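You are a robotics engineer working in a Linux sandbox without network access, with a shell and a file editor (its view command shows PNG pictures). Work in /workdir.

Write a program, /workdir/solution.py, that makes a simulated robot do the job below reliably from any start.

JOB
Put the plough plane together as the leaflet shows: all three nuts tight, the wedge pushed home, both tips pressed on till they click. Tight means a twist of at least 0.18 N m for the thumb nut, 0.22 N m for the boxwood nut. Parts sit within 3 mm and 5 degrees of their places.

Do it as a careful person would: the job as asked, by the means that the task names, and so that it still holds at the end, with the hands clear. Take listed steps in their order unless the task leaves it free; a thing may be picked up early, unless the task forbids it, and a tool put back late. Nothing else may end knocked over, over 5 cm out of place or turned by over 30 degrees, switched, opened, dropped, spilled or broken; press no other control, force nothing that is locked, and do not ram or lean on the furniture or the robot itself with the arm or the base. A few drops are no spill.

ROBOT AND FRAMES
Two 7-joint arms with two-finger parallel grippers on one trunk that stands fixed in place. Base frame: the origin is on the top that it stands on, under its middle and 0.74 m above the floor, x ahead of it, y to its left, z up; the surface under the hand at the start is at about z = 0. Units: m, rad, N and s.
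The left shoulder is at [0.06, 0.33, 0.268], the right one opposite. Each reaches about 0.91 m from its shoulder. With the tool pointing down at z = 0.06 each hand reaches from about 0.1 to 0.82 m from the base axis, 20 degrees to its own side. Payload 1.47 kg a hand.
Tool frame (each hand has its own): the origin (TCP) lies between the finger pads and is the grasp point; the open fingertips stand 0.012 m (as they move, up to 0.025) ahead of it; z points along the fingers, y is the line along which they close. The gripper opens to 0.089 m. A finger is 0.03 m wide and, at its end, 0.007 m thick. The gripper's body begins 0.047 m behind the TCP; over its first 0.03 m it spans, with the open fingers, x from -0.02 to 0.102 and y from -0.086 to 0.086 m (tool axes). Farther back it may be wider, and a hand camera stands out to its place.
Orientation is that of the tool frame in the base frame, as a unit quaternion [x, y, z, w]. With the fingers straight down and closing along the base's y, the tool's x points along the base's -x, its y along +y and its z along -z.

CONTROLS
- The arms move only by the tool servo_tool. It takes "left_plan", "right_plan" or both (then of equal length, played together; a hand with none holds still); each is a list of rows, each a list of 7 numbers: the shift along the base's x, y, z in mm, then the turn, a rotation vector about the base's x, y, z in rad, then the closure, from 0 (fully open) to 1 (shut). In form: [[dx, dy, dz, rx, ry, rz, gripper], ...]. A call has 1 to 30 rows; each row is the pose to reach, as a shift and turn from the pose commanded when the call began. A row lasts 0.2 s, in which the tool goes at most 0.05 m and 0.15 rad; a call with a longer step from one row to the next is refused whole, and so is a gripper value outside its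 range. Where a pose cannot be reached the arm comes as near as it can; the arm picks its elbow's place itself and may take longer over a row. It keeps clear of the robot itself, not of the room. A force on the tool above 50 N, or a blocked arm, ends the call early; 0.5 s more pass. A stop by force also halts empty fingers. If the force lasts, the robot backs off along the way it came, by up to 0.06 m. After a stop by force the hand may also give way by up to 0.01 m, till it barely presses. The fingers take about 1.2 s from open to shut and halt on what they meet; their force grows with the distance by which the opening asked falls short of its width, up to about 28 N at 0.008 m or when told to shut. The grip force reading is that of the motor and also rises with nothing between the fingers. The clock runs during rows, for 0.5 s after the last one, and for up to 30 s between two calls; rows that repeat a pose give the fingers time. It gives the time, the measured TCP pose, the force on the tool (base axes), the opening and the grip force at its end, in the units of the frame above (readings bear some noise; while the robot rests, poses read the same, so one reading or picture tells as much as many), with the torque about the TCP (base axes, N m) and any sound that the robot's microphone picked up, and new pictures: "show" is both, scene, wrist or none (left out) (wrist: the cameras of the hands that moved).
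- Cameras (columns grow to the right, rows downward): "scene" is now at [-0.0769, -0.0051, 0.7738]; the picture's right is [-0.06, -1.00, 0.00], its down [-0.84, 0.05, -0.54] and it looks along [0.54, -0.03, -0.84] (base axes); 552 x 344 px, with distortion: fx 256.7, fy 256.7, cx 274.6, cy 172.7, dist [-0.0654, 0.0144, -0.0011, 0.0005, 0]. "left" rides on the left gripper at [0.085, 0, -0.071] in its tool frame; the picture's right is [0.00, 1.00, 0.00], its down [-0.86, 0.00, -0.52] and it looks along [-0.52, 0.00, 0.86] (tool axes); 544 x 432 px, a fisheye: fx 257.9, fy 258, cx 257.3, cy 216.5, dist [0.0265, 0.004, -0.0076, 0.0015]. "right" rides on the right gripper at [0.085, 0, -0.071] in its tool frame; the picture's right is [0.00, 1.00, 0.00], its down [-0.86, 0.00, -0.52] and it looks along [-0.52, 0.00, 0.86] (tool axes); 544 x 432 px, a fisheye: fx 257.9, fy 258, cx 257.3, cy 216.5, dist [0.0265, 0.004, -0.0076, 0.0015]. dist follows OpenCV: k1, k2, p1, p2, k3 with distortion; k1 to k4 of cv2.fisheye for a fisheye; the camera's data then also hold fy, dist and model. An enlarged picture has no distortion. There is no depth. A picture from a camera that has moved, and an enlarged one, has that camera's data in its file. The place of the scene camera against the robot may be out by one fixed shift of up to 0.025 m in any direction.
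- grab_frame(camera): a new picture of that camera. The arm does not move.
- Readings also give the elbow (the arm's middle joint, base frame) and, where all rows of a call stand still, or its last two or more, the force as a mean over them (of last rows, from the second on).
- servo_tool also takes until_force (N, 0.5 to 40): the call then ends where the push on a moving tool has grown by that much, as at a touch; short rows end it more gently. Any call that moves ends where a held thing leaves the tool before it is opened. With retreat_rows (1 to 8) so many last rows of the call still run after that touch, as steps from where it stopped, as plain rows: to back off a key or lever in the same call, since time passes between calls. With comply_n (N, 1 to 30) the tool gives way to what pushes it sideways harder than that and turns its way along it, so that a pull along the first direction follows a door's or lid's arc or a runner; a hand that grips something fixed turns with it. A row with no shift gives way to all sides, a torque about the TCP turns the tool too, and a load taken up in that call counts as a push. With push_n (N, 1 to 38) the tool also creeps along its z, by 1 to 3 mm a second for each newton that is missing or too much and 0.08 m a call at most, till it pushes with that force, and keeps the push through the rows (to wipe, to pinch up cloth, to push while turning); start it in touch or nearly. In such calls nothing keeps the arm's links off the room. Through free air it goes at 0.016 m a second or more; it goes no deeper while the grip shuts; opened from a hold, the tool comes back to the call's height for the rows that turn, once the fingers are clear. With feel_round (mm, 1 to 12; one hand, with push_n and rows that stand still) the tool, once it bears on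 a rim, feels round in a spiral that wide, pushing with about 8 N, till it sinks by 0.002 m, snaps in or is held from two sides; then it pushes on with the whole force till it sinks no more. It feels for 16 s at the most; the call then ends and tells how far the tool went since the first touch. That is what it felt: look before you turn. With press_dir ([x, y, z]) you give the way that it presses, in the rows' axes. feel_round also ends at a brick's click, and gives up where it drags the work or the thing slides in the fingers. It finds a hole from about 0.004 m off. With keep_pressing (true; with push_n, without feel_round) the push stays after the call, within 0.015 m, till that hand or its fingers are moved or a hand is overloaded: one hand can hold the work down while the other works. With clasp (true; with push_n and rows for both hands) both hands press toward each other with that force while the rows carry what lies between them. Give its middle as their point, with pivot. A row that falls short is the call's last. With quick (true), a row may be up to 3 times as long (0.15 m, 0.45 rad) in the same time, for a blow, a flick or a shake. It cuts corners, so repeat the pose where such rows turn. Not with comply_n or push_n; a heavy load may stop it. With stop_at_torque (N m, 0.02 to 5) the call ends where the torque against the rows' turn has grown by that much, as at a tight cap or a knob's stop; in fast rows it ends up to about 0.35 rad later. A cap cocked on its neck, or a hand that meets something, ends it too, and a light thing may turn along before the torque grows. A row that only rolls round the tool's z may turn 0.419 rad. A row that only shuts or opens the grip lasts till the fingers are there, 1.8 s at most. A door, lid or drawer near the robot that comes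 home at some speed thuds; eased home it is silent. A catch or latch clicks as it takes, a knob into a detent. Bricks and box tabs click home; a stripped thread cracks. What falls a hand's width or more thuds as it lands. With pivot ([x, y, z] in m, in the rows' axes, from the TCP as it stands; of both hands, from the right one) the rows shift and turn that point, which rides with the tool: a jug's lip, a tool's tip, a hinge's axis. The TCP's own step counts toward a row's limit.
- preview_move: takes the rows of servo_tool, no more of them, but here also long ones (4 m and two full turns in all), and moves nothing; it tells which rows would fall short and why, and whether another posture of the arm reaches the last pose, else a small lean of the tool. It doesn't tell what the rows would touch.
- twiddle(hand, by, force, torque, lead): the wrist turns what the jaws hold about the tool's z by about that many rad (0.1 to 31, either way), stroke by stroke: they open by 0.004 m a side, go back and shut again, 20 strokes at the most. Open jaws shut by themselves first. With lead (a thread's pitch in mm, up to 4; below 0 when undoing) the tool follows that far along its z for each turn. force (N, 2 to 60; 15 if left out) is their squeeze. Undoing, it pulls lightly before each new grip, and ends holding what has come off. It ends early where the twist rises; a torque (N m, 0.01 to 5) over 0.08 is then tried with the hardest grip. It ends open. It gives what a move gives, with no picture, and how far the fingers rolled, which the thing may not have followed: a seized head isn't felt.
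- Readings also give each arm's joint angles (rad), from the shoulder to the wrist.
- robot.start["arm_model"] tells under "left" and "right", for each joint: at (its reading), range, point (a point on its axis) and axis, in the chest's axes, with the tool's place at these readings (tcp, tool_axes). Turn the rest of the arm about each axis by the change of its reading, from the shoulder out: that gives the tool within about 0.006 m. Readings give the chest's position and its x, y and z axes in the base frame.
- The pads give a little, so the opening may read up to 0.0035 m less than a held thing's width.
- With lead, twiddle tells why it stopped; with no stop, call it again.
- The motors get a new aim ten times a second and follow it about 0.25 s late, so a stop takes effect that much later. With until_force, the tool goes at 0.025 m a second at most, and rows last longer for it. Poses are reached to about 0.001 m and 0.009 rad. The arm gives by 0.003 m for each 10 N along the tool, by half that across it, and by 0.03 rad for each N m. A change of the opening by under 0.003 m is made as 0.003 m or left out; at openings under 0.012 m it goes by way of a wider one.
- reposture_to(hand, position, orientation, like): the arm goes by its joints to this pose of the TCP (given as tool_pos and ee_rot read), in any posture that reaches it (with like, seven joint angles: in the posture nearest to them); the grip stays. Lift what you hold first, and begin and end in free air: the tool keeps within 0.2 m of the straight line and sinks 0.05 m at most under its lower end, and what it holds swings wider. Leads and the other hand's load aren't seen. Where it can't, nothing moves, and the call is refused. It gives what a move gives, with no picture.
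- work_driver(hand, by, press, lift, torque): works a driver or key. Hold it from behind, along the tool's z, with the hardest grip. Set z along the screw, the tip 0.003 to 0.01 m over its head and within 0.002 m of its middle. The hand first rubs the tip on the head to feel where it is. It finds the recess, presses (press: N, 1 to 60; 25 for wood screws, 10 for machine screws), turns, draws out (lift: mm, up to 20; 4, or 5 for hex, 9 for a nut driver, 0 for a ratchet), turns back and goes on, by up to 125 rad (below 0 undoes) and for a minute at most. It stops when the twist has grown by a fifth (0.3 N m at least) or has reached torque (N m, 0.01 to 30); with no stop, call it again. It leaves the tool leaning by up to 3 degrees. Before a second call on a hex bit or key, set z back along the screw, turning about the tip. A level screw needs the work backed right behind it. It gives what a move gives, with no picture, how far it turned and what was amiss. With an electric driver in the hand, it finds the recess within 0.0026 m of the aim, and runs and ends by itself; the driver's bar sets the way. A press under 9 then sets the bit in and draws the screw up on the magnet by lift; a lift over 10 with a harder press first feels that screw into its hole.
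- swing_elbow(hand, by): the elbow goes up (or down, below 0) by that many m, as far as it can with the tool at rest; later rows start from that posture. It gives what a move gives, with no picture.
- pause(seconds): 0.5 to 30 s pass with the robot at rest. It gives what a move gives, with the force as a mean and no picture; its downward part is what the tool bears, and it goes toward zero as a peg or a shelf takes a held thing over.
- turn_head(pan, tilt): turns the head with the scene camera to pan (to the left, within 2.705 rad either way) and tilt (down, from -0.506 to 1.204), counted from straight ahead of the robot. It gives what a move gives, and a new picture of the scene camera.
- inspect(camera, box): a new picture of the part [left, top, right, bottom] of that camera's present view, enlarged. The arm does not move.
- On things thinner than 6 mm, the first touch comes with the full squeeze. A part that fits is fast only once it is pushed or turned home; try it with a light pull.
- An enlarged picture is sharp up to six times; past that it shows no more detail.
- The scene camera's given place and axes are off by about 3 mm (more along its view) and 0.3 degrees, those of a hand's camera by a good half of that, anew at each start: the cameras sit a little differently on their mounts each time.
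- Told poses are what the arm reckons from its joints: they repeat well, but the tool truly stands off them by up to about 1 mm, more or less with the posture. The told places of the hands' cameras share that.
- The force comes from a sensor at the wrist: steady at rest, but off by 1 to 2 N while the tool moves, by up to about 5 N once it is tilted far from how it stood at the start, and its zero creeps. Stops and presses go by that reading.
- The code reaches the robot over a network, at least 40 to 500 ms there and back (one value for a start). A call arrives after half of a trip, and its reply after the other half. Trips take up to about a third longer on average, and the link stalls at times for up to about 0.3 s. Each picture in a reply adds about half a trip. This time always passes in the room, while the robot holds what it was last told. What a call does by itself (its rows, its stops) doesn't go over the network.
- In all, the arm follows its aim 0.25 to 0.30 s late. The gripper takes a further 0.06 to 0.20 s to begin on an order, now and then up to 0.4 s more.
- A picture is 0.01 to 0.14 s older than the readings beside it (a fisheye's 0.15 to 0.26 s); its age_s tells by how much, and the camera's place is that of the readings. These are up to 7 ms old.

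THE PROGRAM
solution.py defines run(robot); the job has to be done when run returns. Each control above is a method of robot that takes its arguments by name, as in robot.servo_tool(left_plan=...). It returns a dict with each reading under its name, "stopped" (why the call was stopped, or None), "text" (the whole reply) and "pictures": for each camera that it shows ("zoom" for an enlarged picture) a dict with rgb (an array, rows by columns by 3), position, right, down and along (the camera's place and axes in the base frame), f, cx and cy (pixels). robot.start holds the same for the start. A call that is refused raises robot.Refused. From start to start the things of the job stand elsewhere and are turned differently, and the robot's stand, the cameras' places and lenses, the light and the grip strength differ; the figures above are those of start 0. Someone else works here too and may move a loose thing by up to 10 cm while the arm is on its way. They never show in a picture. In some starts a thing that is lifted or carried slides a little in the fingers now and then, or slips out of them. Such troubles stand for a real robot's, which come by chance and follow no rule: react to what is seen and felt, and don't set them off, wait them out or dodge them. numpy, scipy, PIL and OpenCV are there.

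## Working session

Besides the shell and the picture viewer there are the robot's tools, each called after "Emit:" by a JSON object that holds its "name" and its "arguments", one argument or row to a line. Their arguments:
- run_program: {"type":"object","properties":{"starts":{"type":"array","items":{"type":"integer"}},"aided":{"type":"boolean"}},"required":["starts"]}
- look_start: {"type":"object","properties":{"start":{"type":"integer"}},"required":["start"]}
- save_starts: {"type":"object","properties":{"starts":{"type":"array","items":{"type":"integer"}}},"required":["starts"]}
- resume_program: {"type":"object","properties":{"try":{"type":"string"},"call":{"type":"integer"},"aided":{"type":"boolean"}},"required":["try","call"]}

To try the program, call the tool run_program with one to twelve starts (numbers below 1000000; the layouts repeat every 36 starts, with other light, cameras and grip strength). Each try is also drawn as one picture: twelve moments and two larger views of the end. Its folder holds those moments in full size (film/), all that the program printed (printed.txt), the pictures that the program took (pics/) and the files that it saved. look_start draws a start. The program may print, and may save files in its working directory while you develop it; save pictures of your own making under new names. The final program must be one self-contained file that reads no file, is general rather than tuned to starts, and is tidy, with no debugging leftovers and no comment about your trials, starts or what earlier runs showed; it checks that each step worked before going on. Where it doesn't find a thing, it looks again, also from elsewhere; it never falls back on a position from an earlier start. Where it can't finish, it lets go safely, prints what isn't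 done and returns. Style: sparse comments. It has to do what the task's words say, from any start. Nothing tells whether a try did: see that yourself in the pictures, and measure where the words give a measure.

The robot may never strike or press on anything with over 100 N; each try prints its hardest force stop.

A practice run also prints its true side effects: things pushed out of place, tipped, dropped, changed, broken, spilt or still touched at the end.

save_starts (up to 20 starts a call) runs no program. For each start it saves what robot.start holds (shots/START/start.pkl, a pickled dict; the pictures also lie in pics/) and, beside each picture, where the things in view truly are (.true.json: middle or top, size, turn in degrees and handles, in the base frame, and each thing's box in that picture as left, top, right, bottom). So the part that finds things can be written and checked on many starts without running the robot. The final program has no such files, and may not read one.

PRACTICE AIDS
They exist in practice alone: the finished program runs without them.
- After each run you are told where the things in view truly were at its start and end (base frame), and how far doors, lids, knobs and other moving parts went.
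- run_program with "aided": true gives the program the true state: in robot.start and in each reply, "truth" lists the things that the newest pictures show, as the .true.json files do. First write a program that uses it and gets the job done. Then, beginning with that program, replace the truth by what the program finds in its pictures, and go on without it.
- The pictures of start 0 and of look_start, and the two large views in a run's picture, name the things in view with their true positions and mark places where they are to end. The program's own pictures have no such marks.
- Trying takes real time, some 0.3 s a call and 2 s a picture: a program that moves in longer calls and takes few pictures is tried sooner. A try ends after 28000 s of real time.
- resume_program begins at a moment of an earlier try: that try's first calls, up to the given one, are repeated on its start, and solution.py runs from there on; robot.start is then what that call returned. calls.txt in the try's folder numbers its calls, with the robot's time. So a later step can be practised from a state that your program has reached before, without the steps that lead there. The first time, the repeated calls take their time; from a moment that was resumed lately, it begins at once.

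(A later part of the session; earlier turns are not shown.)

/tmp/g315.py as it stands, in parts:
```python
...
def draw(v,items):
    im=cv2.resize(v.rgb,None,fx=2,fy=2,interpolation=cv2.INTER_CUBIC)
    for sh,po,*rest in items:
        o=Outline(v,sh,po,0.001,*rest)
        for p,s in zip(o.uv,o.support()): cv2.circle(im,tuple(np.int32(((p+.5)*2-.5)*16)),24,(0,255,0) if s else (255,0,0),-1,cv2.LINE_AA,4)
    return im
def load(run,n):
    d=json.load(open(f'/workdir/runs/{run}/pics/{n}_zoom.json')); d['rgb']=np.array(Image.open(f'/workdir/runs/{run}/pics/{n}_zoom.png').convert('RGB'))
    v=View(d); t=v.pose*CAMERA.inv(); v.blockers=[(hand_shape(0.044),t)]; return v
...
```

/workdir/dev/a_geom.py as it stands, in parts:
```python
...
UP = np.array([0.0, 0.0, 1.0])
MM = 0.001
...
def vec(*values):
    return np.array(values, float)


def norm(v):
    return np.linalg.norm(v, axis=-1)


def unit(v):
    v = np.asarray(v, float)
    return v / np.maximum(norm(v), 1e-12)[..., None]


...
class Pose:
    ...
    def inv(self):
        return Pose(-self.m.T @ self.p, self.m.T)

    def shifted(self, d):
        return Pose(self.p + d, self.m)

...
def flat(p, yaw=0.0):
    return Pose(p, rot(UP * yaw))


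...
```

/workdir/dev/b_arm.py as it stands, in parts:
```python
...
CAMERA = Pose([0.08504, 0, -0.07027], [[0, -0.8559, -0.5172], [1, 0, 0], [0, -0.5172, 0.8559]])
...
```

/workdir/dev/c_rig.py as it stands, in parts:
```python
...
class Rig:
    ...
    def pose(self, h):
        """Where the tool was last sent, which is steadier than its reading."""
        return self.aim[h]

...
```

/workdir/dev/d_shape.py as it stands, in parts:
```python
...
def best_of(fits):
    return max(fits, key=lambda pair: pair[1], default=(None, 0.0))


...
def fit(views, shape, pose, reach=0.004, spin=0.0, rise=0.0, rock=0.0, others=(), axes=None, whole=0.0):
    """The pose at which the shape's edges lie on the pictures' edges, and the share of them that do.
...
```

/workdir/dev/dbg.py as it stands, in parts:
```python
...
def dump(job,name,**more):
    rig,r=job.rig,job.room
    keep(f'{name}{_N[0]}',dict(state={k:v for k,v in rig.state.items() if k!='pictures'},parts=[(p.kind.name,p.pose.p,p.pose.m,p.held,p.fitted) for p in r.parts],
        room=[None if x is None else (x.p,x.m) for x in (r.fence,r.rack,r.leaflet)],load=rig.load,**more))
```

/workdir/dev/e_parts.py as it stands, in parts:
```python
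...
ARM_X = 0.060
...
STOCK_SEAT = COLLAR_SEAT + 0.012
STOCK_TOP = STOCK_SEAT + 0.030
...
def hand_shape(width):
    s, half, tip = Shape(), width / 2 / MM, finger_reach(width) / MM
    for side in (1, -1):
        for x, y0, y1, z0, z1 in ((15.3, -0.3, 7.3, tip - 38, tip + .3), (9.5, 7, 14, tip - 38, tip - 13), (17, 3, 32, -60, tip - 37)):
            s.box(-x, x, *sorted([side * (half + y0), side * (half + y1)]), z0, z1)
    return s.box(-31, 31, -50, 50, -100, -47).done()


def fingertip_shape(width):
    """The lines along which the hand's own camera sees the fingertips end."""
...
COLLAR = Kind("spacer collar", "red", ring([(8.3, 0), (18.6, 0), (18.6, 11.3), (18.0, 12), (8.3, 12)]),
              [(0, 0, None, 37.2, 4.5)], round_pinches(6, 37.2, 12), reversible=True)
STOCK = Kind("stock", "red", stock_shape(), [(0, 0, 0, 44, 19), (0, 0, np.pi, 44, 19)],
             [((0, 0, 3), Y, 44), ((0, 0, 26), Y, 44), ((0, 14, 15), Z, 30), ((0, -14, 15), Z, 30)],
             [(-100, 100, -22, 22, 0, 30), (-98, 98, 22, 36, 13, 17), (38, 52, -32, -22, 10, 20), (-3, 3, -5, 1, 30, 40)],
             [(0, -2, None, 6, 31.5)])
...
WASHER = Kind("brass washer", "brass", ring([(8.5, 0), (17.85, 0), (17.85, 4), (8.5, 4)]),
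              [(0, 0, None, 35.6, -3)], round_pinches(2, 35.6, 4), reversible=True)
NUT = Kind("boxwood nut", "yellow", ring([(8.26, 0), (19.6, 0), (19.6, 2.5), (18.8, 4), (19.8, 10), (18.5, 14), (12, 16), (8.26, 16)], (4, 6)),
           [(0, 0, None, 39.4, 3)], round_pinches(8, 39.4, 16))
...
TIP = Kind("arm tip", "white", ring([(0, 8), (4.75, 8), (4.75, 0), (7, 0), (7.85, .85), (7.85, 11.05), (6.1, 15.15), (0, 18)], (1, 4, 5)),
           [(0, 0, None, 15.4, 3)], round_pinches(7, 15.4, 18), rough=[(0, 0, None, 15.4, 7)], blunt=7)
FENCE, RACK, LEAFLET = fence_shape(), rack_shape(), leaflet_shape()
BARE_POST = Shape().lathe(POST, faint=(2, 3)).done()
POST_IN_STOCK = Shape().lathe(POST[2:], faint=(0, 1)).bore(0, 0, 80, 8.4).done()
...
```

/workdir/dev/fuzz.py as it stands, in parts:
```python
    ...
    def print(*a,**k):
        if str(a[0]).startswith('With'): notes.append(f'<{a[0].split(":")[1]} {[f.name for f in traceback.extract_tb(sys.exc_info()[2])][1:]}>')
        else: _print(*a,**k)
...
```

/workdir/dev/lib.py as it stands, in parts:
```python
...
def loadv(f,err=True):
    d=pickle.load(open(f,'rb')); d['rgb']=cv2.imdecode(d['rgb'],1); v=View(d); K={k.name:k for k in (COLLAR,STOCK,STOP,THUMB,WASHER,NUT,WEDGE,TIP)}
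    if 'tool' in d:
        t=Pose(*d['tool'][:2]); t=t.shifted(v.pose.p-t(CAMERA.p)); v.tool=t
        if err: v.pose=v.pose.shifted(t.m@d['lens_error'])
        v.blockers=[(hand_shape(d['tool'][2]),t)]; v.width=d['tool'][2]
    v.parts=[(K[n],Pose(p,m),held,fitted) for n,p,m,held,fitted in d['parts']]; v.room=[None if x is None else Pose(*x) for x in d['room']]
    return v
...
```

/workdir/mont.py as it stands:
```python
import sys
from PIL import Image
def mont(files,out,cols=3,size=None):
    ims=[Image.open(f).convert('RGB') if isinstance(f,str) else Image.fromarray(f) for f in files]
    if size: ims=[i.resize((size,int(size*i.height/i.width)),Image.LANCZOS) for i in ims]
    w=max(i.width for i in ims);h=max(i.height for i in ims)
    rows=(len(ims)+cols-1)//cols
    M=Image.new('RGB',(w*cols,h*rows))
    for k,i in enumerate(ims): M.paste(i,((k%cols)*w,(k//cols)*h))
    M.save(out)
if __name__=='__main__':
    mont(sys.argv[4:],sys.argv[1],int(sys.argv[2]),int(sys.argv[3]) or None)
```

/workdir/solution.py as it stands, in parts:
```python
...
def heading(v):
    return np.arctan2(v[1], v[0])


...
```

```bash
cd /workdir && cat > /tmp/g315b.py <<'E'
exec(open('/tmp/g315.py').read().split("fence=flat")[0])
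views=[load('056_start315',n) for n in ('017','018')]
for v in views: v.blockers=[]
d=json.load(open('/workdir/runs/056_start315/pics/017_zoom.json')); print(d)
d=json.load(open('/workdir/runs/056_start315/pics/018_zoom.json')); print(d)
mont([v.rgb for v in views],'/workdir/pics/m315c.png',2)
for n in (214,247,254,288,291,295,310,313,317,332,335,339):
    v=load('056_start315',n); h,w=v.rgb.shape[:2]
    ray=v.pose.m@np.r_[(vec(w-1,h-1)/2-v.centre)/v.f,1]
    print(n,v.rgb.shape,(v.pose.p+ray*(0.104-v.pose.p[2])/ray[2])/MM)
E
python3 /tmp/g315b.py
```

```text
{'position': [-0.077, 0.0106, 0.7742], 'right': [0.1264, -0.992, 0.0], 'down': [-0.8314, -0.1059, -0.5454], 'along': [0.5411, 0.0689, -0.8382], 'f': 1324.7, 'cx': 364.1, 'cy': 578.5, 'age_s': 0.045}
{'position': [0.4023, 0.5647, 0.5077], 'right': [0.5679, -0.8231, 0.0025], 'down': [-0.7054, -0.4852, 0.5166], 'along': [-0.424, -0.2952, -0.8562], 'f': 792.9, 'cx': 671.7, 'cy': -29.4, 'age_s': 0.195}
214 (544, 544, 3) [571.17 -53.93 104.  ]
247 (544, 544, 3) [557.81 -38.4  104.  ]
254 (544, 544, 3) [444.73 -56.65 104.  ]
288 (544, 544, 3) [438.9 -32.8 104. ]
291 (544, 544, 3) [439.95 -32.07 104.  ]
295 (544, 544, 3) [440.6  -31.37 104.  ]
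310 (544, 544, 3) [438.72 -31.88 104.  ]
313 (544, 544, 3) [439.01 -32.46 104.  ]
317 (544, 544, 3) [440.54 -31.26 104.  ]
332 (544, 544, 3) [439.34 -32.08 104.  ]
335 (544, 544, 3) [439.14 -31.38 104.  ]
339 (544, 544, 3) [440.33 -31.8  104.  ]
```

```bash
cd /workdir && cat > /tmp/g315b.py <<'E'
exec(open('/tmp/g315.py').read().split("fence=flat")[0])
import glob,os
for f in sorted(glob.glob('/workdir/runs/056_start315/pics/*_zoom.json'))[10:24]:
    d=json.load(open(f)); print(os.path.basename(f),d['position'],d['f'])
views=[load('056_start315',n) for n in ('018','020')]
for v in views: v.blockers=[]
tool=views[0].pose*CAMERA.inv()
axes=tool.m@CAMERA.m
for depth in (0,.003,-.003,.006,-.006):
    seen,s=fit(views,fingertip_shape(0.0888),tool.shifted(axes[:,2]*depth),0.007,rise=0.003,axes=axes); print(depth,-tool.inv()(seen.p)/MM,s)
mont([v.rgb for v in views]+[load('056_start315',n).rgb for n in (214,254)],'/workdir/pics/m315c.png',4,400)
E
python3 /tmp/g315b.py
```

```text
017_zoom.json [-0.077, 0.0106, 0.7742] 1324.7
018_zoom.json [0.4023, 0.5647, 0.5077] 792.9
020_zoom.json [0.4023, 0.5647, 0.5077] 795.1
024_zoom.json [0.6747, -0.0222, 0.1443] 638.6
029_zoom.json [0.6336, -0.077, 0.2351] 383.9
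030_zoom.json [0.6336, -0.077, 0.2355] 722.9
037_zoom.json [0.632, -0.077, 0.225] 997.3
040_zoom.json [0.4748, -0.3299, 0.5085] 792.9
041_zoom.json [0.4748, -0.3299, 0.5085] 795.1
045_zoom.json [0.8264, -0.0389, 0.1656] 655.2
050_zoom.json [0.4809, 0.0079, 0.2581] 752.4
057_zoom.json [0.4801, 0.0085, 0.2469] 1062.4
061_zoom.json [0.4023, 0.5645, 0.5077] 792.9
062_zoom.json [0.4024, 0.5645, 0.5077] 795.1
0 [ 2.41  1.52 -2.03] 0.9802631578947368
0.003 [ 2.41  1.52 -2.03] 0.9802631578947368
-0.003 [2.38 1.51 4.83] 0.5263157894736842
0.006 [ 2.41  1.52 -2.03] 0.9802631578947368
-0.006 [2.4  1.51 7.45] 0.48026315789473684
```

View /workdir/pics/m315c.png

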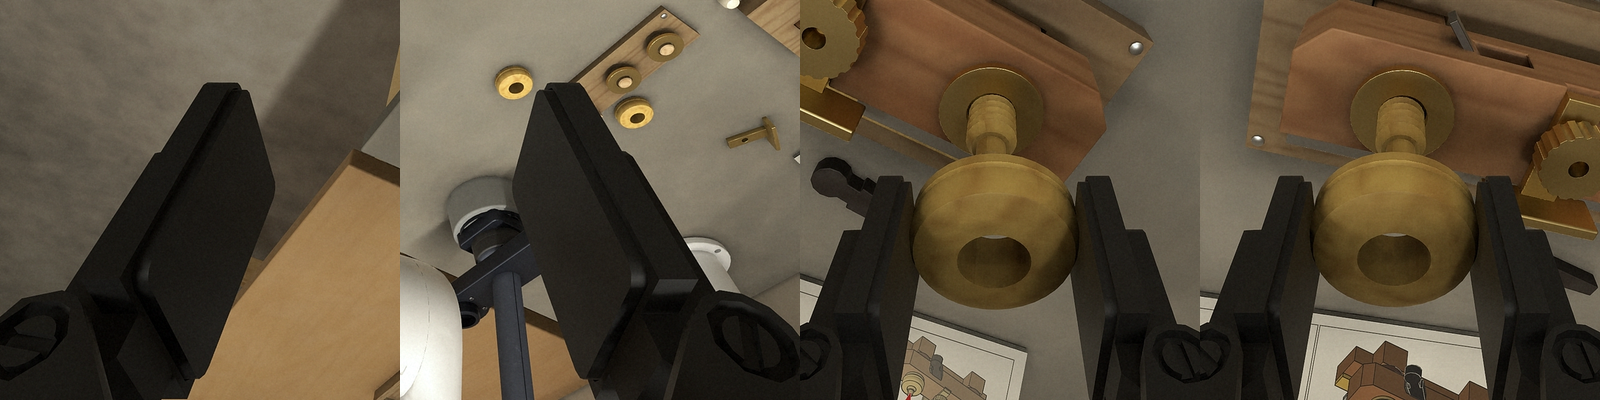

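```bash
cd /workdir && cat > /tmp/g315c.py <<'E'
exec(open('/tmp/g315.py').read().split("fence=flat")[0])
LE=vec(2.41,1.52,-2.03)*MM
def loadc(n,w=0.044):
    v=load('056_start315',n); t=v.pose*CAMERA.inv(); v.pose=v.pose.shifted(t.m@LE); v.blockers=[(hand_shape(w),t)]; v.tool=t; return v
fence=flat([0.5,-0.0355,0],np.pi)
ims=[]
for n,x in [(214,-1),(254,1)]:
    v=loadc(n,0.037)
    post=fence*Pose([x*ARM_X,0,0]); wash=(WASHER.shape,post*Pose([0,0,STOCK_TOP]))
    held,s=best_of(fit([v],NUT.shape,flat(v.tool.p-UP*d),0.004,0,rise=0.002) for d in (0.009,0.012,0.015)); print('held',(held.p-v.tool.p)/MM,s)
    for dy in (-3,-2,-1,0,1,2,3,4,5):
        pose,sup=fit([v],POST_IN_STOCK,post.shifted([0,dy*MM,0]),0.0035,0,others=[wash,(NUT.shape,held)])
        print(n,dy,(pose.p-post.p)/MM,round(sup,2))
        if dy in(0,4): ims.append(draw(v,[(POST_IN_STOCK,pose,[wash,(NUT.shape,held)])])[100:600,250:750])
mont(ims,'/workdir/pics/m315d.png',4,400)
for n,x in [(247,-1),(288,1),(291,1),(295,1),(310,1),(313,1),(317,1),(332,1),(335,1),(339,1)]:
  for dy in (0,3.5):
    v=loadc(n)
    seatpose=flat([x*ARM_X,0,STOCK_TOP+0.004]); place=(fence*seatpose).shifted([0,dy*MM,0])
    nut=(NUT.shape,place); stock=(STOCK.shape,fence*Pose([0,-0.002,STOCK_SEAT])); wash=(WASHER.shape,fence*Pose([x*ARM_X,0,STOCK_TOP]))
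    post=Pose(seatpose.p*[1,1,0])
    pose,sup=fit([v],POST_IN_STOCK,place*seatpose.inv()*post,0.0035,0,others=[nut,wash])
    print(n,dy,'locate',(pose.p-(fence*post).p)/MM,round(sup,2),end=' | ')
    if sup>0.35: place=pose*post.inv()*seatpose
    across=unit(np.cross(UP,place.p-v.pose.p)); best=None,0
    for out in np.arange(0,0.029+0.004,0.004):
        r=fit([v],NUT.shape,place.shifted(UP*out),0.003,0,others=[(FENCE,fence),stock,wash],axes=np.c_[UP,across,np.cross(UP,across)])
        best=max(best,r,key=lambda p:p[1])
    print('nut',(best[0].p-place.p)/MM,round(best[1],2))
E
python3 /tmp/g315c.py
```

```text
held [ -1.99   3.35 -16.37] 0.25245098039215685
214 -3 [ 0.91 -2.22 -0.  ] 0.28
214 -2 [ 1.86 -3.54  0.  ] 0.28
214 -1 [-1.   0.3  0. ] 0.48
214 0 [-1.   0.3  0. ] 0.48
214 1 [-1.   0.3  0. ] 0.48
214 2 [-0.99  0.3   0.  ] 0.47
214 3 [-1.   0.3  0. ] 0.48
214 4 [-1.85  1.82  0.  ] 0.37
214 5 [-3.13  4.33 -0.  ] 0.38
held [ -3.24   5.79 -13.82] 0.17452830188679244
254 -3 [ 1.91 -2.22  0.  ] 0.31
254 -2 [0.79 0.12 0.  ] 0.44
254 -1 [0.79 0.12 0.  ] 0.44
254 0 [0.79 0.12 0.  ] 0.44
254 1 [0.79 0.12 0.  ] 0.44
254 2 [0.79 0.12 0.  ] 0.44
254 3 [0.41 1.55 0.  ] 0.38
254 4 [-0.4   4.79 -0.  ] 0.35
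254 5 [-0.4   4.79 -0.  ] 0.35
247 0 locate [ 1.   -2.12  0.  ] 0.62 | nut [-0.33 -0.05  0.89] 0.54
247 3.5 locate [-0.96  4.25  0.  ] 0.19 | nut [-0.26 -0.03  9.74] 0.42
288 0 locate [-0.15 -1.86  0.  ] 0.68 | nut [0.27 0.01 0.92] 0.57
288 3.5 locate [0.08 4.05 0.  ] 0.21 | nut [0.39 0.01 9.09] 0.42
291 0 locate [-0.59 -1.11  0.  ] 0.71 | nut [-0.16 -0.    0.9 ] 0.59
291 3.5 locate [-0.59 -1.1   0.  ] 0.73 | nut [-0.16 -0.    0.9 ] 0.6
295 0 locate [-0.4  -0.11  0.  ] 0.71 | nut [0.13 0.15 0.98] 0.6
295 3.5 locate [-0.4  -0.11  0.  ] 0.67 | nut [0.13 0.15 0.98] 0.6
310 0 locate [-0.68 -1.04  0.  ] 0.65 | nut [-0.2   0.01  0.9 ] 0.56
310 3.5 locate [2.34 3.73 0.  ] 0.11 | nut [-0.06  0.    7.47] 0.39
313 0 locate [-0.9  -0.88  0.  ] 0.67 | nut [ 0.19 -0.01  0.96] 0.56
313 3.5 locate [-0.91 -0.88  0.  ] 0.64 | nut [ 0.21 -0.01  0.95] 0.57
317 0 locate [-0.49 -0.28  0.  ] 0.68 | nut [0.11 0.12 0.91] 0.55
317 3.5 locate [-0.49 -0.28  0.  ] 0.64 | nut [0.12 0.12 0.91] 0.55
332 0 locate [-0.33 -1.51  0.  ] 0.61 | nut [-0.41  0.02  1.03] 0.57
332 3.5 locate [-2.97  4.29 -0.  ] 0.13 | nut [ 0.17 -0.01  7.77] 0.42
335 0 locate [-0.87 -0.37  0.  ] 0.73 | nut [ 0.12 -0.01  0.96] 0.56
335 3.5 locate [-0.88 -0.37  0.  ] 0.7 | nut [ 0.12 -0.01  0.96] 0.56
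339 0 locate [-0.7   0.29  0.  ] 0.69 | nut [0.1  0.1  0.88] 0.58
339 3.5 locate [-0.7   0.29  0.  ] 0.65 | nut [0.1  0.1  0.88] 0.58
```

```bash
cd /workdir && cat > /tmp/g315d.py <<'E'
exec(open('/tmp/g315.py').read().split("fence=flat")[0])
import glob,os
for f in sorted(glob.glob('/workdir/runs/056_start315/pics/*_zoom.json'))[11:]:
    n=os.path.basename(f)[:3]; v=load('056_start315',n); t=v.pose*CAMERA.inv()
    if v.pose.p[2]<0.4 and abs(t.p[1]+0.035)<0.04: print(n,t.p/MM,round(np.degrees(heading(t.m[:,0]))),round(np.degrees(t.tilt),1))
E
python3 /tmp/g315d.py; sed -n 1529,1660p solution.py
```

```text
029 [559.48 -35.25 164.86] -29 0.0
030 [559.51 -35.25 165.23] -30 0.0
037 [558.55 -35.11 154.14] -30 0.0
045 [767.64 -54.69  73.58] 15 17.0
050 [438.15 -34.76 165.78] 45 17.2
057 [437.44 -34.11 154.51] 45 17.3
095 [499.55 -30.88 179.22] -180 8.9
101 [500.93 -30.16 167.4 ] -180 8.2
122 [498.97 -56.88 145.93] 0 0.0
129 [498.55 -58.51 133.53] 0 0.6
138 [499.22 -28.27 144.78] 120 0.0
179 [500.96 -29.94 154.93] 30 0.0
186 [559.42 -33.   158.91] -30 0.0
193 [559.06 -35.13 145.62] -30 0.0
199 [439.6  -33.23 158.25] -45 0.1
206 [439.63 -35.22 147.08] -45 0.0
209 [218.7  -28.12  71.72] -75 0.0
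214 [559.59 -33.09 163.46] 120 0.0
247 [560.27 -35.37 151.23] 99 0.0
254 [438.92 -32.8  163.33] 105 0.1
288 [439.5  -33.48 151.38] 92 0.0
291 [440.2  -31.02 152.38] 92 0.0
295 [439.3  -29.92 153.22] 143 0.0
310 [439.44 -30.41 155.71] 89 0.0
313 [439.52 -30.33 153.58] 88 0.0
317 [439.51 -30.22 152.71] 140 0.0
332 [439.75 -30.07 155.97] 88 0.0
335 [439.67 -30.14 152.51] 87 0.0
339 [439.1  -30.67 153.22] 139 0.0
368 [559.14 -33.08 164.14] -30 0.0
378 [558.54 -36.1  167.5 ] -30 0.0
384 [438.63 -33.04 164.83] -45 0.0
391 [439.25 -36.16 168.12] -45 0.0
class Eyes(Hands):
    """Keeps the room's picture up to date."""

    def find_fence(self):
        """Find the fence with the head's camera, and set that camera right by those of the hands."""
        rig, room = self.rig, self.room
        seen = next(filter(None, (self.spot_fence(pan) for pan in (None, 0.0, 0.5, -0.5))), None)
        if seen is None:
            raise Failed("the fence is nowhere to be seen")
        room.fence = flat(seen.p * [1, 1, 0], seen.yaw)
        fits = [fit([rig.zoom(h, room.fence.p, 0.36)], FENCE, room.fence, 0.03, 0.02) for h in HANDS]
        places = [pose.p for pose, support in fits if support > 0.55]
        if not places:
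            pose, support = fit(self.look_out(room.fence.p), FENCE, room.fence, 0.03, 0.02)
            places = [pose.p if support > 0.4 else room.fence.p]
        room.fence = flat(np.mean(places, 0), seen.yaw)
        rig.lens_error["scene"] = room.fence.p - seen.p

    def spot_fence(self, pan):
        rig = self.rig
        if pan is not None:
            rig.turn_head(pan, 1.0)
        chart = Chart([rig.lens["scene"]], vec(0.45, 0, 0), 0.6, 0.004)
        for pose in chart.scan(FENCE, turns(80), chart.spots(chart.tint["red"], 0.012), 3, 0.04):
            view = rig.zoom("scene", pose.p, 0.3)
            pose = fit([view], FENCE, pose, 0.012, 0.08)[0]
            pose, support = fit([view], FENCE, pose, 0.004, 0.01, rise=0.015)
            if support > 0.55:
                return pose

    def missing(self):
        counts = {kind: count - sum(p.kind is kind for p in self.room.parts) for kind, count in NEEDED.items()}
        return {kind: count for kind, count in counts.items() if count > 0}

    def survey(self, wide=False):
        """Look the table over with the head's camera, the arms out of the way."""
        rig, room = self.rig, self.room
        for h in (opposite(self.free_hand), self.free_hand):
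            self.park(h)
        spots = grid([-.36, -.12, .12, .36], [-.55, -.18, .18, .55] if wide else [-.18, .18], [0])
        spots = flat(room.fence.p, heading(rig.lens["scene"].told.m[:, 2]))(spots)
        views = [rig.zoom("scene", spot, 0.3) for spot in spots if room.far_things(spot + 0.3 * UP) > -0.1]
        balls = rig.balls()
        if room.leaflet is None:
            chart = Chart(views, room.fence([0, 0.25, 0]), 0.75, 0.004, room.shapes(), balls)
            rests = [flat([0, 0, 0], room.fence.yaw + a) for a in np.arange(-0.3, 0.31, 0.02)]
            pose, support = fixture(chart, LEAFLET, rests, room.fence(grid(np.arange(-.3, .3, .008), np.arange(.12, .32, .008), [0])))
            room.leaflet = pose if support > 0.45 else None
        if room.rack is None:
            chart = Chart(views, room.fence.p, 0.5, 0.0025, room.shapes(), balls)
            pose, support = fixture(chart, RACK, turns(80, [0.055, 0, 0]), chart.spots(chart.tint["red"] | chart.tint["yellow"], 0.008))
            room.rack = pose if support > 0.45 else None
        self.notice(views, room.fence.p, 0.75 if wide else 0.55, balls)

    def notice(self, views, middle, half, balls):
        """Add the missing parts that these pictures show."""
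        room = self.room
        for peg in (room.rack * peg for peg in PEGS if room.rack is not None):
            if WASHER in self.missing() and all(norm(p.pose.p - peg.p) > 0.01 for p in room.parts):
                pose, support = best_of(fit([v], WASHER.shape, peg, 0.005) for v in views if v.inside(v.project(peg.p), 15))
                room.parts += [Part(WASHER, pose)] * bool(support > 0.6)
        detect(views, middle, half, self.missing(), room, balls)
        for cover, other in product(room.covers(), room.parts):
            while other is not cover and other.distance(cover.corners).min() < -0.002:
                ray = views[0].pose.p - cover.middle
                cover.pose = cover.pose.shifted(0.001 * ray / ray[2])

    def search(self, near=None, kind=None):
        """Look from one place after another till no part of this kind, or none at all, is missing."""
        rig, room = self.rig, self.room
        away = unit((room.fence.p - rig.lens["scene"].told.p) * [1, 1, 0])
        hidden_places = [room.fence.p + 0.17 * away, vec(0.17, 0, 0)]
        everywhere = room.fence(grid([0, -.28, .28], [.13, -.15], [0]))
        for place in [near] * (near is not None) + ["table", *hidden_places] + ["wide", *everywhere] * (kind is not None):
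            if not (kind in self.missing() if kind else self.missing()):
                return
            try:
                if isinstance(place, str):
                    self.survey(place == "wide")
                else:
                    self.notice(self.look_out(place), place, 0.25, rig.balls([opposite(self.hand)]))
            except Failed as trouble:
                print(f"Could not look there: {trouble}.")

    def lose(self, part, why):
        self.room.forget(part)
        raise Missing(part, why)

    def close_look(self, part):
        """Measure a part that lies under the hand, and its neighbours."""
        rig, room, kind, h = self.rig, self.room, part.kind, self.hand
        view = rig.zoom(h, part.middle, max(0.125, 2 * kind.radius + 0.05))
        pose, support = fit([view], kind.shape, part.pose, 0.011, 0.12 * kind.spins(part.pose), others=room.shapes(part))
        if kind is STOP or room.mislaid(kind):
            pose, support = self.lie_of(part, view, pose)
        if support < 0.45:
            self.lose(part, "is not where it was")
        part.pose, part.confirmed = pose, support > 0.6
        for other in room.parts:
            if other is not part and not other.fitted and other.distance(part.corners).min() < 0.04:
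                pose, support = fit([view], other.kind.shape, other.pose, 0.006, 0.03 * other.kind.spins(other.pose), others=room.shapes(other))
                other.pose = pose if support > 0.55 else other.pose

    def lie_of(self, part, view, pose):
        """The pose of a part that may be propped up on something, or have fallen over, and its support."""
        room, kind, others = self.room, part.kind, self.room.shapes(part)
        cell = {STOCK: 0.0017, TIP: 0.0007}.get(kind, 0.0012)
        chart = Chart([view], part.middle, kind.radius + 0.075, cell, room.shapes(part, RACK, *room.parts))
        spots = part.middle * [1, 1, 0] + grid(*[np.arange(-.036, .037, 2 * cell)] * 2, [0])

        def judged(guess, loose):
            for reach in (0.004, 0.002) if loose else (0.006,):
                guess, support = fit([view], kind.shape, guess, reach, 0.12 * kind.spins(guess), 0.006 * loose, 0.2 * loose, others, whole=0.7)
            support -= 0.7 * borrowed([view], kind.shape, guess, others)
            contact = min(room.near_things(guess(kind.corners), part, not loose).min(), room.far_things(guess(kind.corners)).min())
            return guess, support * (-0.005 - 0.002 * loose < contact < 0.02) - 0.06 * loose - 0.03 * Part(kind, guess).fallen

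        guesses = [flat(pose(kind.middle) * [1, 1, 0], pose.yaw) * kind.laid(np.eye(3))] + [pose] * part.fallen
        for rests in lies(kind, cell, True) if room.mislaid(kind) else ():
            guesses += chart.scan(kind.shape, rests, spots[norm((spots - part.middle)[:, :2]) < 0.02], 3, 0.004)
        fits = [judged(guess, False) for guess in guesses]
        enough = 0.72 if kind is STOP else 0.6
        if best_of(fits)[1] < enough:
            fits += [judged(guess, True) for guess in [pose, *chart.scan(kind.shape, propped(kind), spots, 5, 0.004)]]
        if best_of(fits)[1] < enough and room.mislaid(kind):
            fits += [judged(guess, True) for guess in chart.rank(kind.shape, askew(kind), spots, 16)]
        return best_of(fits)


# ---------------------------------------------------------------- taking and carrying

class Carrier(Eyes):
```

```bash
cd /workdir && ls -d runs/05[1-4]* runs/04[4-9]* | wc -l && ls runs/052_start255 2>/dev/null | head -5; ls -d runs/052*; nproc; cat > /tmp/nl.py <<'E'
exec(open('/workdir/dev/lib.py').read())
from multiprocessing import Pool
import os
def one(f):
    try:
        d=pickle.load(open(f,'rb'))
        if 'tool' not in d or not any(n=='boxwood nut' and held for n,p,m,held,fit_ in d['parts']): return
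        v=loadv(f)
    except Exception as e: return
    fence=v.room[0]; held=[(k,p) for k,p,h,_ in v.parts if h][0]
    x=fence.inv()(held[1].p)
    if abs(abs(x[0])-ARM_X)>0.008 or abs(x[1])>0.008 or x[2]<0.11: return
    post=fence*Pose([np.copysign(ARM_X,x[0]),0,0])
    hp,hs=fit([v],NUT.shape,held[1],0.004,0,rise=0.002)
    rest=[(k.shape,p) for k,p,h,_ in v.parts if not h and k is not STOCK]
    others=rest+[(NUT.shape,hp)]
    nowash=[(s,p) for s,p in others if s is not WASHER.shape]
    a,sa=fit([v],POST_IN_STOCK,post,0.0035,0,others=others)
    w,sw=fit([v],WASHER.shape,post*Pose([0,0,STOCK_TOP]),0.006,0,others=nowash+[(POST_IN_STOCK,post)])
    g=w*Pose([0,0,-STOCK_TOP])
    b,sb=fit([v],POST_IN_STOCK,g,0.0015,0,others=nowash+[(WASHER.shape,w)])
    R=flat([0,0,0],-heading(v.tool.m[:,0]))
    return f,R(a.p-post.p)[:2]/MM,sa,R(g.p-post.p)[:2]/MM,sw,R(b.p-post.p)[:2]/MM,sb
fs=sorted(f for r in ('044','045','046','047','048','049','051','052') for f in glob.glob(f'/workdir/runs/{r}_*/v*.pkl'))
print(len(fs))
with Pool(4) as P: R=[r for r in P.map(one,fs,16) if r]
pickle.dump(R,open('/tmp/nl.pkl','wb'))
for r in R: print(r[0][14:],r[1],round(r[2],2),'washer',r[3],round(r[4],2),'post',r[5],round(r[6],2),'DIFF' if norm(r[1]-r[5])>0.6 else '')
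E
OMP_NUM_THREADS=1 timeout 500 python3 /tmp/nl.py
```

```text
77
runs/052_start245
runs/052_start252
runs/052_start260
runs/052_start261
runs/052_start262
runs/052_start269
runs/052_start281
runs/052_start287
runs/052_start289
runs/052_start290
runs/052_start317
runs/052_start353
2
4675
044_start218/v176.pkl [ 0.02 -0.39] 0.71 washer [-0.3   0.03] 0.89 post [ 0.03 -0.38] 0.75 
044_start218/v229.pkl [0.05 0.9 ] 0.78 washer [-0.79  1.06] 0.88 post [0.05 0.9 ] 0.8 
045_start218/v176.pkl [ 0.64 -0.53] 0.69 washer [ 0.23 -0.11] 0.94 post [ 0.63 -0.52] 0.71 
045_start218/v198.pkl [ 0.69 -0.27] 0.22 washer [-0.05 -0.14] 0.75 post [ 0.69 -0.32] 0.22 
045_start218/v227.pkl [-1.01 -1.65] 0.21 washer [ 0.08 -1.67] 0.77 post [-0.95 -1.56] 0.25 
045_start218/v256.pkl [ 2.12 -0.36] 0.26 washer [-0.25 -0.31] 0.78 post [ 0.08 -0.48] 0.26 DIFF
046_start218/v176.pkl [ 0.46 -0.49] 0.71 washer [ 0.11 -0.08] 0.93 post [ 0.46 -0.49] 0.74 
046_start218/v222.pkl [-0.26 -0.  ] 0.78 washer [-1.2   0.25] 0.87 post [-0.26  0.01] 0.77 
047_start200/v168.pkl [ 0.74 -0.57] 0.75 washer [ 0.03 -1.09] 0.87 post [ 0.74 -0.57] 0.76 
047_start200/v216.pkl [-0.26  0.06] 0.78 washer [-0.81  0.47] 0.89 post [-0.27  0.06] 0.78 
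047_start201/v299.pkl [-0.85  0.32] 0.74 washer [-1.46  0.16] 0.95 post [-0.85  0.32] 0.73 
047_start201/v337.pkl [ 0.22 -0.78] 0.66 washer [-0.24 -0.15] 0.91 post [ 0.23 -0.77] 0.7 
047_start202/v296.pkl [-1.44  1.51] 0.71 washer [-1.72  1.24] 0.88 post [-1.43  1.49] 0.73 
047_start202/v333.pkl [-0.19  0.61] 0.69 washer [-1.04  0.23] 0.93 post [-0.17  0.61] 0.72 
047_start203/v229.pkl [-1.33 -0.75] 0.45 washer [-3.84 -1.11] 0.68 post [-3.28 -0.73] 0.59 DIFF
047_start203/v289.pkl [-2.84 -1.1 ] 0.65 washer [-3.43 -1.62] 0.87 post [-2.83 -1.1 ] 0.66 
047_start205/v218.pkl [-1.9  -1.21] 0.76 washer [-2.2  -1.28] 0.86 post [-1.9  -1.21] 0.76 
047_start205/v268.pkl [-0.   -1.15] 0.69 washer [-0.66 -1.61] 0.88 post [ 0.   -1.15] 0.7 
047_start206/v287.pkl [-0.44  0.82] 0.63 washer [-1.38  0.63] 0.84 post [-0.44  0.83] 0.65 
047_start207/v251.pkl [ 0.74 -0.63] 0.74 washer [ 0.41 -0.09] 0.71 post [ 0.74 -0.63] 0.75 
047_start207/v300.pkl [-1.   -0.68] 0.67 washer [-1.71 -0.96] 0.74 post [-0.99 -0.68] 0.67 
048_start208/v158.pkl [ 0.69 -1.16] 0.78 washer [ 0.38 -1.01] 0.91 post [ 0.69 -1.16] 0.78 
048_start208/v195.pkl [ 2.59 -1.87] 0.79 washer [ 1.55 -1.8 ] 0.86 post [ 2.59 -1.87] 0.79 
048_start209/v194.pkl [ 0.18 -1.19] 0.67 washer [-0.08 -1.59] 0.75 post [ 0.17 -1.2 ] 0.67 
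048_start209/v239.pkl [-0.52 -0.55] 0.81 washer [-0.88 -0.69] 0.92 post [-0.52 -0.55] 0.8 
048_start210/v157.pkl [ 0.69 -0.19] 0.63 washer [-0.13 -0.47] 0.86 post [ 0.69 -0.2 ] 0.63 
048_start210/v192.pkl [1.64 1.08] 0.66 washer [1.3  1.43] 0.89 post [1.64 1.09] 0.65 
048_start211/v175.pkl [-0.82  0.42] 0.68 washer [-1.29  0.51] 0.88 post [-0.82  0.42] 0.67 
048_start211/v210.pkl [-1.61  0.22] 0.67 washer [-1.66 -0.01] 0.76 post [-1.59  0.24] 0.67 
048_start212/v151.pkl [-0.69 -0.87] 0.69 washer [-1.15 -1.02] 0.87 post [-0.69 -0.87] 0.68 
048_start212/v190.pkl [-0.87 -1.08] 0.57 washer [-1.11 -1.  ] 0.81 post [-0.86 -1.07] 0.6 
048_start213/v185.pkl [1.1  0.49] 0.62 washer [0.1  0.58] 0.85 post [1.11 0.5 ] 0.64 
048_start213/v222.pkl [1.37 2.08] 0.62 washer [0.21 2.24] 0.81 post [1.37 2.11] 0.62 
048_start214/v166.pkl [-0.29  0.44] 0.74 washer [-0.38  0.06] 0.89 post [-0.29  0.43] 0.75 
048_start214/v212.pkl [-0.59  0.55] 0.69 washer [-0.81  0.62] 0.94 post [-0.59  0.55] 0.69 
048_start215/v172.pkl [-0.07 -1.72] 0.55 washer [-0.3  -1.99] 0.82 post [-0.06 -1.73] 0.59 
048_start215/v207.pkl [ 0.47 -1.05] 0.63 washer [-0.21 -0.88] 0.88 post [ 0.48 -1.06] 0.63 
048_start216/v179.pkl [1.63 1.07] 0.55 washer [1.14 0.86] 0.79 post [1.64 1.11] 0.49 
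048_start216/v220.pkl [-0.03  0.07] 0.49 washer [-0.73  0.25] 0.88 post [-0.03  0.08] 0.49 
048_start217/v171.pkl [ 0.89 -0.46] 0.64 washer [-0.04 -0.86] 0.87 post [ 0.89 -0.48] 0.66 
048_start217/v221.pkl [1.4  0.48] 0.62 washer [0.46 0.83] 0.83 post [1.41 0.49] 0.62 
049_start219/v168.pkl [-1.38 -1.81] 0.76 washer [-2.31 -2.18] 0.87 post [-1.38 -1.8 ] 0.78 
049_start219/v204.pkl [0.71 0.26] 0.69 washer [0.42 0.37] 0.85 post [0.72 0.27] 0.67 
049_start220/v164.pkl [ 0.25 -0.68] 0.59 washer [-0.21 -1.3 ] 0.82 post [ 0.26 -0.67] 0.57 
049_start220/v210.pkl [-0.03  0.65] 0.69 washer [-0.68  0.68] 0.91 post [-0.03  0.66] 0.69 
049_start221/v192.pkl [ 0.25 -0.25] 0.73 washer [-0.25  0.17] 0.84 post [ 0.25 -0.26] 0.74 
049_start221/v238.pkl [0.28 0.66] 0.72 washer [-0.43  0.49] 0.84 post [0.28 0.65] 0.73 
049_start222/v158.pkl [-0.28 -0.55] 0.66 washer [-0.67 -0.87] 0.82 post [-0.28 -0.55] 0.66 
049_start222/v220.pkl [ 0.15 -0.47] 0.72 washer [-0.7  -0.77] 0.85 post [ 0.15 -0.47] 0.73 
049_start223/v148.pkl [ 0.64 -0.21] 0.8 washer [ 0.21 -0.69] 0.87 post [ 0.64 -0.21] 0.8 
049_start223/v185.pkl [1.56 1.1 ] 0.76 washer [0.63 0.87] 0.88 post [1.56 1.09] 0.76 
049_start224/v180.pkl [-0.54  0.94] 0.5 washer [-1.53  0.61] 0.83 post [-0.53  0.97] 0.52 
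049_start224/v218.pkl [ 0.39 -0.47] 0.63 washer [-0.01 -1.13] 0.89 post [ 0.39 -0.47] 0.63 
049_start225/v176.pkl [-0.74 -0.84] 0.65 washer [-1.15 -1.01] 0.89 post [-0.74 -0.84] 0.64 
049_start225/v211.pkl [-0.51 -0.85] 0.71 washer [-1.19 -1.19] 0.85 post [-0.51 -0.84] 0.73 
049_start226/v174.pkl [-0.28  0.09] 0.6 washer [-0.13  0.33] 0.77 post [-0.28  0.1 ] 0.62 
049_start226/v218.pkl [0.84 0.21] 0.73 washer [0.08 0.47] 0.91 post [0.85 0.21] 0.75 
049_start227/v165.pkl [-0.2  -1.14] 0.71 washer [-1.21 -1.2 ] 0.77 post [-0.2  -1.13] 0.72 
049_start227/v202.pkl [ 0.72 -1.81] 0.44 washer [-1.27 -1.41] 0.83 post [-0.88 -1.84] 0.71 DIFF
049_start228/v171.pkl [ 3.07 -0.67] 0.75 washer [ 2.59 -1.19] 0.89 post [ 3.06 -0.67] 0.75 
049_start228/v208.pkl [2.57 0.2 ] 0.74 washer [ 2.16 -0.1 ] 0.84 post [2.57 0.19] 0.74 
049_start229/v146.pkl [ 0.92 -0.94] 0.72 washer [ 0.55 -0.39] 0.94 post [ 0.92 -0.95] 0.72 
049_start229/v181.pkl [ 0.44 -0.35] 0.78 washer [-0.44 -0.02] 0.92 post [ 0.45 -0.35] 0.77 
049_start230/v141.pkl [-0.67 -0.22] 0.77 washer [-0.71  0.19] 0.91 post [-0.67 -0.22] 0.76 
049_start230/v178.pkl [-0.39  0.84] 0.75 washer [-1.29  1.02] 0.92 post [-0.38  0.84] 0.78 
051_start238/v157.pkl [-1.6  -0.82] 0.74 washer [-2.36 -0.8 ] 0.92 post [-1.59 -0.82] 0.75 
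051_start238/v194.pkl [-0.17  0.03] 0.78 washer [-1.19 -0.11] 0.89 post [-0.17  0.03] 0.78 
051_start244/v168.pkl [-1.35  0.25] 0.69 washer [-1.7   0.07] 0.81 post [-1.34  0.24] 0.67 
051_start244/v205.pkl [-0.75  0.48] 0.67 washer [-1.47  0.18] 0.88 post [-0.74  0.47] 0.68 
051_start246/v199.pkl [-0.67 -0.65] 0.68 washer [-1.63 -0.57] 0.88 post [-0.68 -0.65] 0.67 
051_start246/v234.pkl [-0.04  0.32] 0.63 washer [-1.06  0.08] 0.9 post [-0.05  0.33] 0.61 
051_start247/v188.pkl [0.33 0.57] 0.72 washer [-0.29  1.15] 0.86 post [0.33 0.56] 0.74 
051_start247/v224.pkl [0.22 1.71] 0.64 washer [-0.26  1.81] 0.88 post [0.23 1.72] 0.66 
051_start248/v156.pkl [ 3.19 -0.18] 0.46 washer [ 1.2  -0.51] 0.77 post [ 1.56 -0.2 ] 0.71 DIFF
051_start248/v194.pkl [ 0.14 -0.21] 0.68 washer [-0.34 -0.41] 0.83 post [ 0.14 -0.21] 0.68 
051_start249/v161.pkl [ 0.47 -0.03] 0.62 washer [ 0.29 -0.42] 0.88 post [ 0.49 -0.03] 0.62 
051_start249/v197.pkl [0.76 1.29] 0.66 washer [0.55 1.37] 0.84 post [0.76 1.31] 0.67 
051_start250/v145.pkl [-0.86  0.92] 0.66 washer [-1.39  1.21] 0.72 post [-0.85  0.93] 0.65 
051_start250/v189.pkl [0.46 0.36] 0.55 washer [0.03 0.2 ] 0.86 post [0.46 0.35] 0.55 
051_start251/v157.pkl [ 2.62 -0.22] 0.6 washer [ 2.3  -0.72] 0.86 post [ 2.63 -0.23] 0.6 
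051_start251/v192.pkl [ 2.6  -0.31] 0.72 washer [ 1.77 -0.08] 0.89 post [ 2.6  -0.32] 0.7 
051_start252/v268.pkl [-1.42  0.33] 0.53 washer [-1.87 -0.44] 0.81 post [-1.41  0.32] 0.54 
051_start252/v310.pkl [-1.81 -0.34] 0.39 washer [-0.14 -0.46] 0.9 post [0.28 0.05] 0.53 DIFF
051_start253/v188.pkl [-0.38 -0.5 ] 0.61 washer [-1.32 -0.79] 0.89 post [-0.39 -0.49] 0.61 
051_start253/v238.pkl [ 1.28 -0.05] 0.65 washer [ 0.57 -0.65] 0.89 post [ 1.28 -0.07] 0.65 
051_start254/v178.pkl [ 0.22 -0.99] 0.81 washer [-0.22 -1.18] 0.92 post [ 0.23 -0.99] 0.8 
051_start254/v223.pkl [ 1.07 -1.4 ] 0.68 washer [ 0.45 -1.2 ] 0.91 post [ 1.08 -1.39] 0.69 
052_start245/v175.pkl [ 0.7  -2.27] 0.64 washer [ 0.12 -2.73] 0.9 post [ 0.7  -2.29] 0.66 
052_start245/v232.pkl [ 1.54 -1.56] 0.73 washer [ 0.76 -1.77] 0.88 post [ 1.53 -1.57] 0.74 
052_start252/v177.pkl [-1.6  -0.51] 0.45 washer [-2.3  -0.44] 0.77 post [-1.6  -0.53] 0.43 
052_start252/v215.pkl [-1.75 -0.52] 0.55 washer [-1.98 -0.44] 0.74 post [-1.74 -0.53] 0.6 
052_start260/v189.pkl [-1.1   0.12] 0.57 washer [-2.02  0.39] 0.87 post [-1.09  0.13] 0.56 
052_start260/v227.pkl [ 0.47 -2.06] 0.73 washer [-0.22 -2.46] 0.86 post [ 0.47 -2.06] 0.76 
052_start261/v170.pkl [1.39 0.47] 0.75 washer [ 0.96 -0.11] 0.74 post [1.39 0.46] 0.75 
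052_start261/v205.pkl [ 0.13 -0.07] 0.58 washer [ 0.2  -0.12] 0.82 post [ 0.13 -0.06] 0.57 
052_start262/v216.pkl [-0.88 -0.53] 0.4 washer [-3.79 -0.09] 0.65 post [-3.05 -0.6 ] 0.55 DIFF
052_start262/v260.pkl [-2.26 -0.02] 0.49 washer [-2.64 -0.53] 0.66 post [-2.25 -0.03] 0.59 
052_start269/v174.pkl [ 0.38 -0.85] 0.7 washer [-0.89 -0.83] 0.88 post [ 0.38 -0.85] 0.7 
052_start269/v209.pkl [ 1.1  -0.15] 0.7 washer [0.45 0.11] 0.89 post [ 1.1  -0.14] 0.7 
052_start281/v168.pkl [ 0.66 -1.14] 0.73 washer [-0.24 -1.42] 0.84 post [ 0.66 -1.13] 0.74 
052_start281/v212.pkl [0.28 0.08] 0.76 washer [-0.69 -0.24] 0.9 post [0.28 0.06] 0.77 
052_start287/v220.pkl [0.46 1.76] 0.59 washer [0.29 2.22] 0.83 post [0.47 1.76] 0.6 
052_start287/v269.pkl [-2.37  1.73] 0.3 washer [1.92 0.54] 0.89 post [2.52 0.92] 0.6 DIFF
052_start289/v158.pkl [0.47 0.33] 0.62 washer [-0.03 -0.03] 0.88 post [0.48 0.33] 0.6 
052_start289/v206.pkl [1.46 0.58] 0.59 washer [0.59 1.13] 0.86 post [1.47 0.59] 0.59 
052_start290/v178.pkl [-0.92  0.08] 0.76 washer [-1.1   0.64] 0.92 post [-0.92  0.08] 0.77 
052_start290/v223.pkl [ 0.08 -0.32] 0.78 washer [-0.9  -0.29] 0.86 post [ 0.08 -0.31] 0.78 
052_start317/v180.pkl [0.86 0.17] 0.68 washer [-0.02 -0.07] 0.84 post [0.87 0.18] 0.7 
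052_start317/v225.pkl [0.78 1.22] 0.72 washer [-0.03  1.16] 0.88 post [0.78 1.22] 0.73 
052_start353/v199.pkl [-0.06 -0.41] 0.8 washer [-0.98 -0.37] 0.82 post [-0.07 -0.41] 0.79 
052_start353/v243.pkl [ 0.16 -0.24] 0.85 washer [-0.14 -0.44] 0.92 post [ 0.16 -0.25] 0.85 
```

```bash
cd /workdir && cat > /tmp/nl2.py <<'E'
exec(open('/workdir/dev/lib.py').read())
from multiprocessing import Pool
import os
def one(f):
    try:
        d=pickle.load(open(f,'rb'))
        if 'tool' not in d or not any(n in('boxwood nut','brass washer','arm tip','spacer collar') and held for n,p,m,held,fit_ in d['parts']): return
        v=loadv(f)
    except Exception as e: return
    fence=v.room[0]; kind,hp=[(k,p) for k,p,h,_ in v.parts if h][0]
    x=fence.inv()(hp.p)
    if abs(abs(x[0])-ARM_X)>0.008 or abs(x[1])>0.008 or x[2]<0.11: return
    post=fence*Pose([np.copysign(ARM_X,x[0]),0,0])
    hp,hs=fit([v],kind.shape,hp,0.004,0,rise=0.002*(kind is not TIP))
    if hs<0.35: return
    others=[(k.shape,p) for k,p,h,_ in v.parts if not h and (k is not STOCK or kind is COLLAR)]+[(kind.shape,hp)]
    shape=BARE_POST if kind is COLLAR else POST_IN_STOCK
    t=time.time()
    a,sa=fit([v],shape,post,0.0035,0,others=others)
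    t1=time.time()
    ahead=unit((post.p-v.pose.p)*[1,1,0])
    alts=[fit([v],shape,post.shifted(ahead*s*MM),0.002,0,others=others) for s in (-4.5,-3,-1.5,0,1.5,3,4.5)] if sa<0.7 else [(a,sa)]
    b,sb=best_of(alts)
    R=flat([0,0,0],-heading(v.tool.m[:,0]))
    ref=None
    under={NUT:(WASHER,STOCK_TOP),TIP:(NUT,STOCK_TOP+0.004)}.get(kind)
    if under and norm(a.p-b.p)>0.0005:
        w,sw=fit([v],under[0].shape,post*Pose([0,0,under[1]]),0.006,0,others=[(s,p) for s,p in others if s is not under[0].shape]+[(POST_IN_STOCK,post)])
        ref=R(w.p-post.p)[:2]/MM,round(sw,2)
    return f,kind.name,R(a.p-post.p)[:2]/MM,sa,R(b.p-post.p)[:2]/MM,sb,ref,t1-t,time.time()-t1
fs=sorted(f for r in ('047','048','049','051','052') for f in glob.glob(f'/workdir/runs/{r}_*/v*.pkl'))
with Pool(2) as P: R=[r for r in P.map(one,fs,16) if r]
pickle.dump(R,open('/tmp/nl2.pkl','wb'))
for k in ('spacer collar','brass washer','boxwood nut','arm tip'):
    S=[r for r in R if r[1]==k]; print(k,len(S),'support pct',np.percentile([r[3] for r in S],[0,5,25,50]),'time',np.mean([r[7] for r in S]),np.max([r[8] for r in S]))
    for r in S:
        if norm(r[2]-r[4])>0.5: print('  ',r[0][14:],r[2],round(r[3],2),'->',r[4],round(r[5],2),r[6])
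E
OMP_NUM_THREADS=1 timeout 560 python3 /tmp/nl2.py
```

```text
spacer collar 162 support pct [0.49 0.56 0.71 0.75] time 0.0416313542260064 0.33086323738098145
   047_start207/v024.pkl [0.12 1.33] 0.52 -> [-7.05  1.43] 0.52 None
   048_start210/v024.pkl [ 5.93 -0.81] 0.49 -> [-11.36   1.2 ] 0.59 None
   048_start216/v023.pkl [ 0.65 -0.42] 0.56 -> [-4.83 -0.01] 0.56 None
   051_start238/v024.pkl [1.41 1.8 ] 0.55 -> [2.43 1.79] 0.67 None
   051_start249/v024.pkl [2.32 2.24] 0.53 -> [5.2  1.98] 0.62 None
   052_start252/v024.pkl [-1.72  1.73] 0.61 -> [-0.08  1.45] 0.64 None
   052_start287/v024.pkl [-1.51  3.72] 0.53 -> [3.27 3.11] 0.65 None
brass washer 105 support pct [0.43 0.5  0.59 0.64] time 0.03437464577811105 0.3497459888458252
   048_start216/v152.pkl [-0.15 -0.28] 0.43 -> [-1.39 -0.63] 0.57 None
   048_start217/v144.pkl [-0.88 -0.77] 0.5 -> [ 0.38 -0.66] 0.63 None
   051_start246/v169.pkl [-0.8  -0.43] 0.51 -> [ 0.29 -0.38] 0.54 None
   051_start249/v148.pkl [-1.37  0.57] 0.47 -> [-0.61  0.89] 0.54 None
   051_start250/v119.pkl [ 0.61 -1.01] 0.5 -> [ 1.24 -1.  ] 0.5 None
   052_start287/v203.pkl [-1.74 -0.14] 0.65 -> [-2.11  0.25] 0.72 None
boxwood nut 103 support pct [0.3  0.45 0.62 0.68] time 0.029835738024665315 0.30165743827819824
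   047_start203/v229.pkl [-1.33 -0.75] 0.45 -> [-3.28 -0.74] 0.56 (array([-3.84, -1.11]), np.float64(0.68))
   049_start227/v202.pkl [ 0.72 -1.81] 0.44 -> [-0.89 -1.85] 0.69 (array([-1.27, -1.41]), np.float64(0.83))
   051_start248/v156.pkl [ 3.19 -0.18] 0.46 -> [ 1.56 -0.18] 0.72 (array([ 1.2 , -0.51]), np.float64(0.77))
   051_start252/v310.pkl [-1.81 -0.34] 0.39 -> [0.27 0.05] 0.45 (array([-0.14, -0.46]), np.float64(0.9))
   052_start262/v216.pkl [-0.88 -0.53] 0.4 -> [-3.05 -0.58] 0.48 (array([-3.79, -0.09]), np.float64(0.65))
   052_start287/v269.pkl [-2.37  1.73] 0.3 -> [2.52 0.93] 0.59 (array([1.92, 0.54]), np.float64(0.89))
arm tip 102 support pct [0.66 0.71 0.78 0.82] time 0.033330837885538735 0.23888301849365234
```

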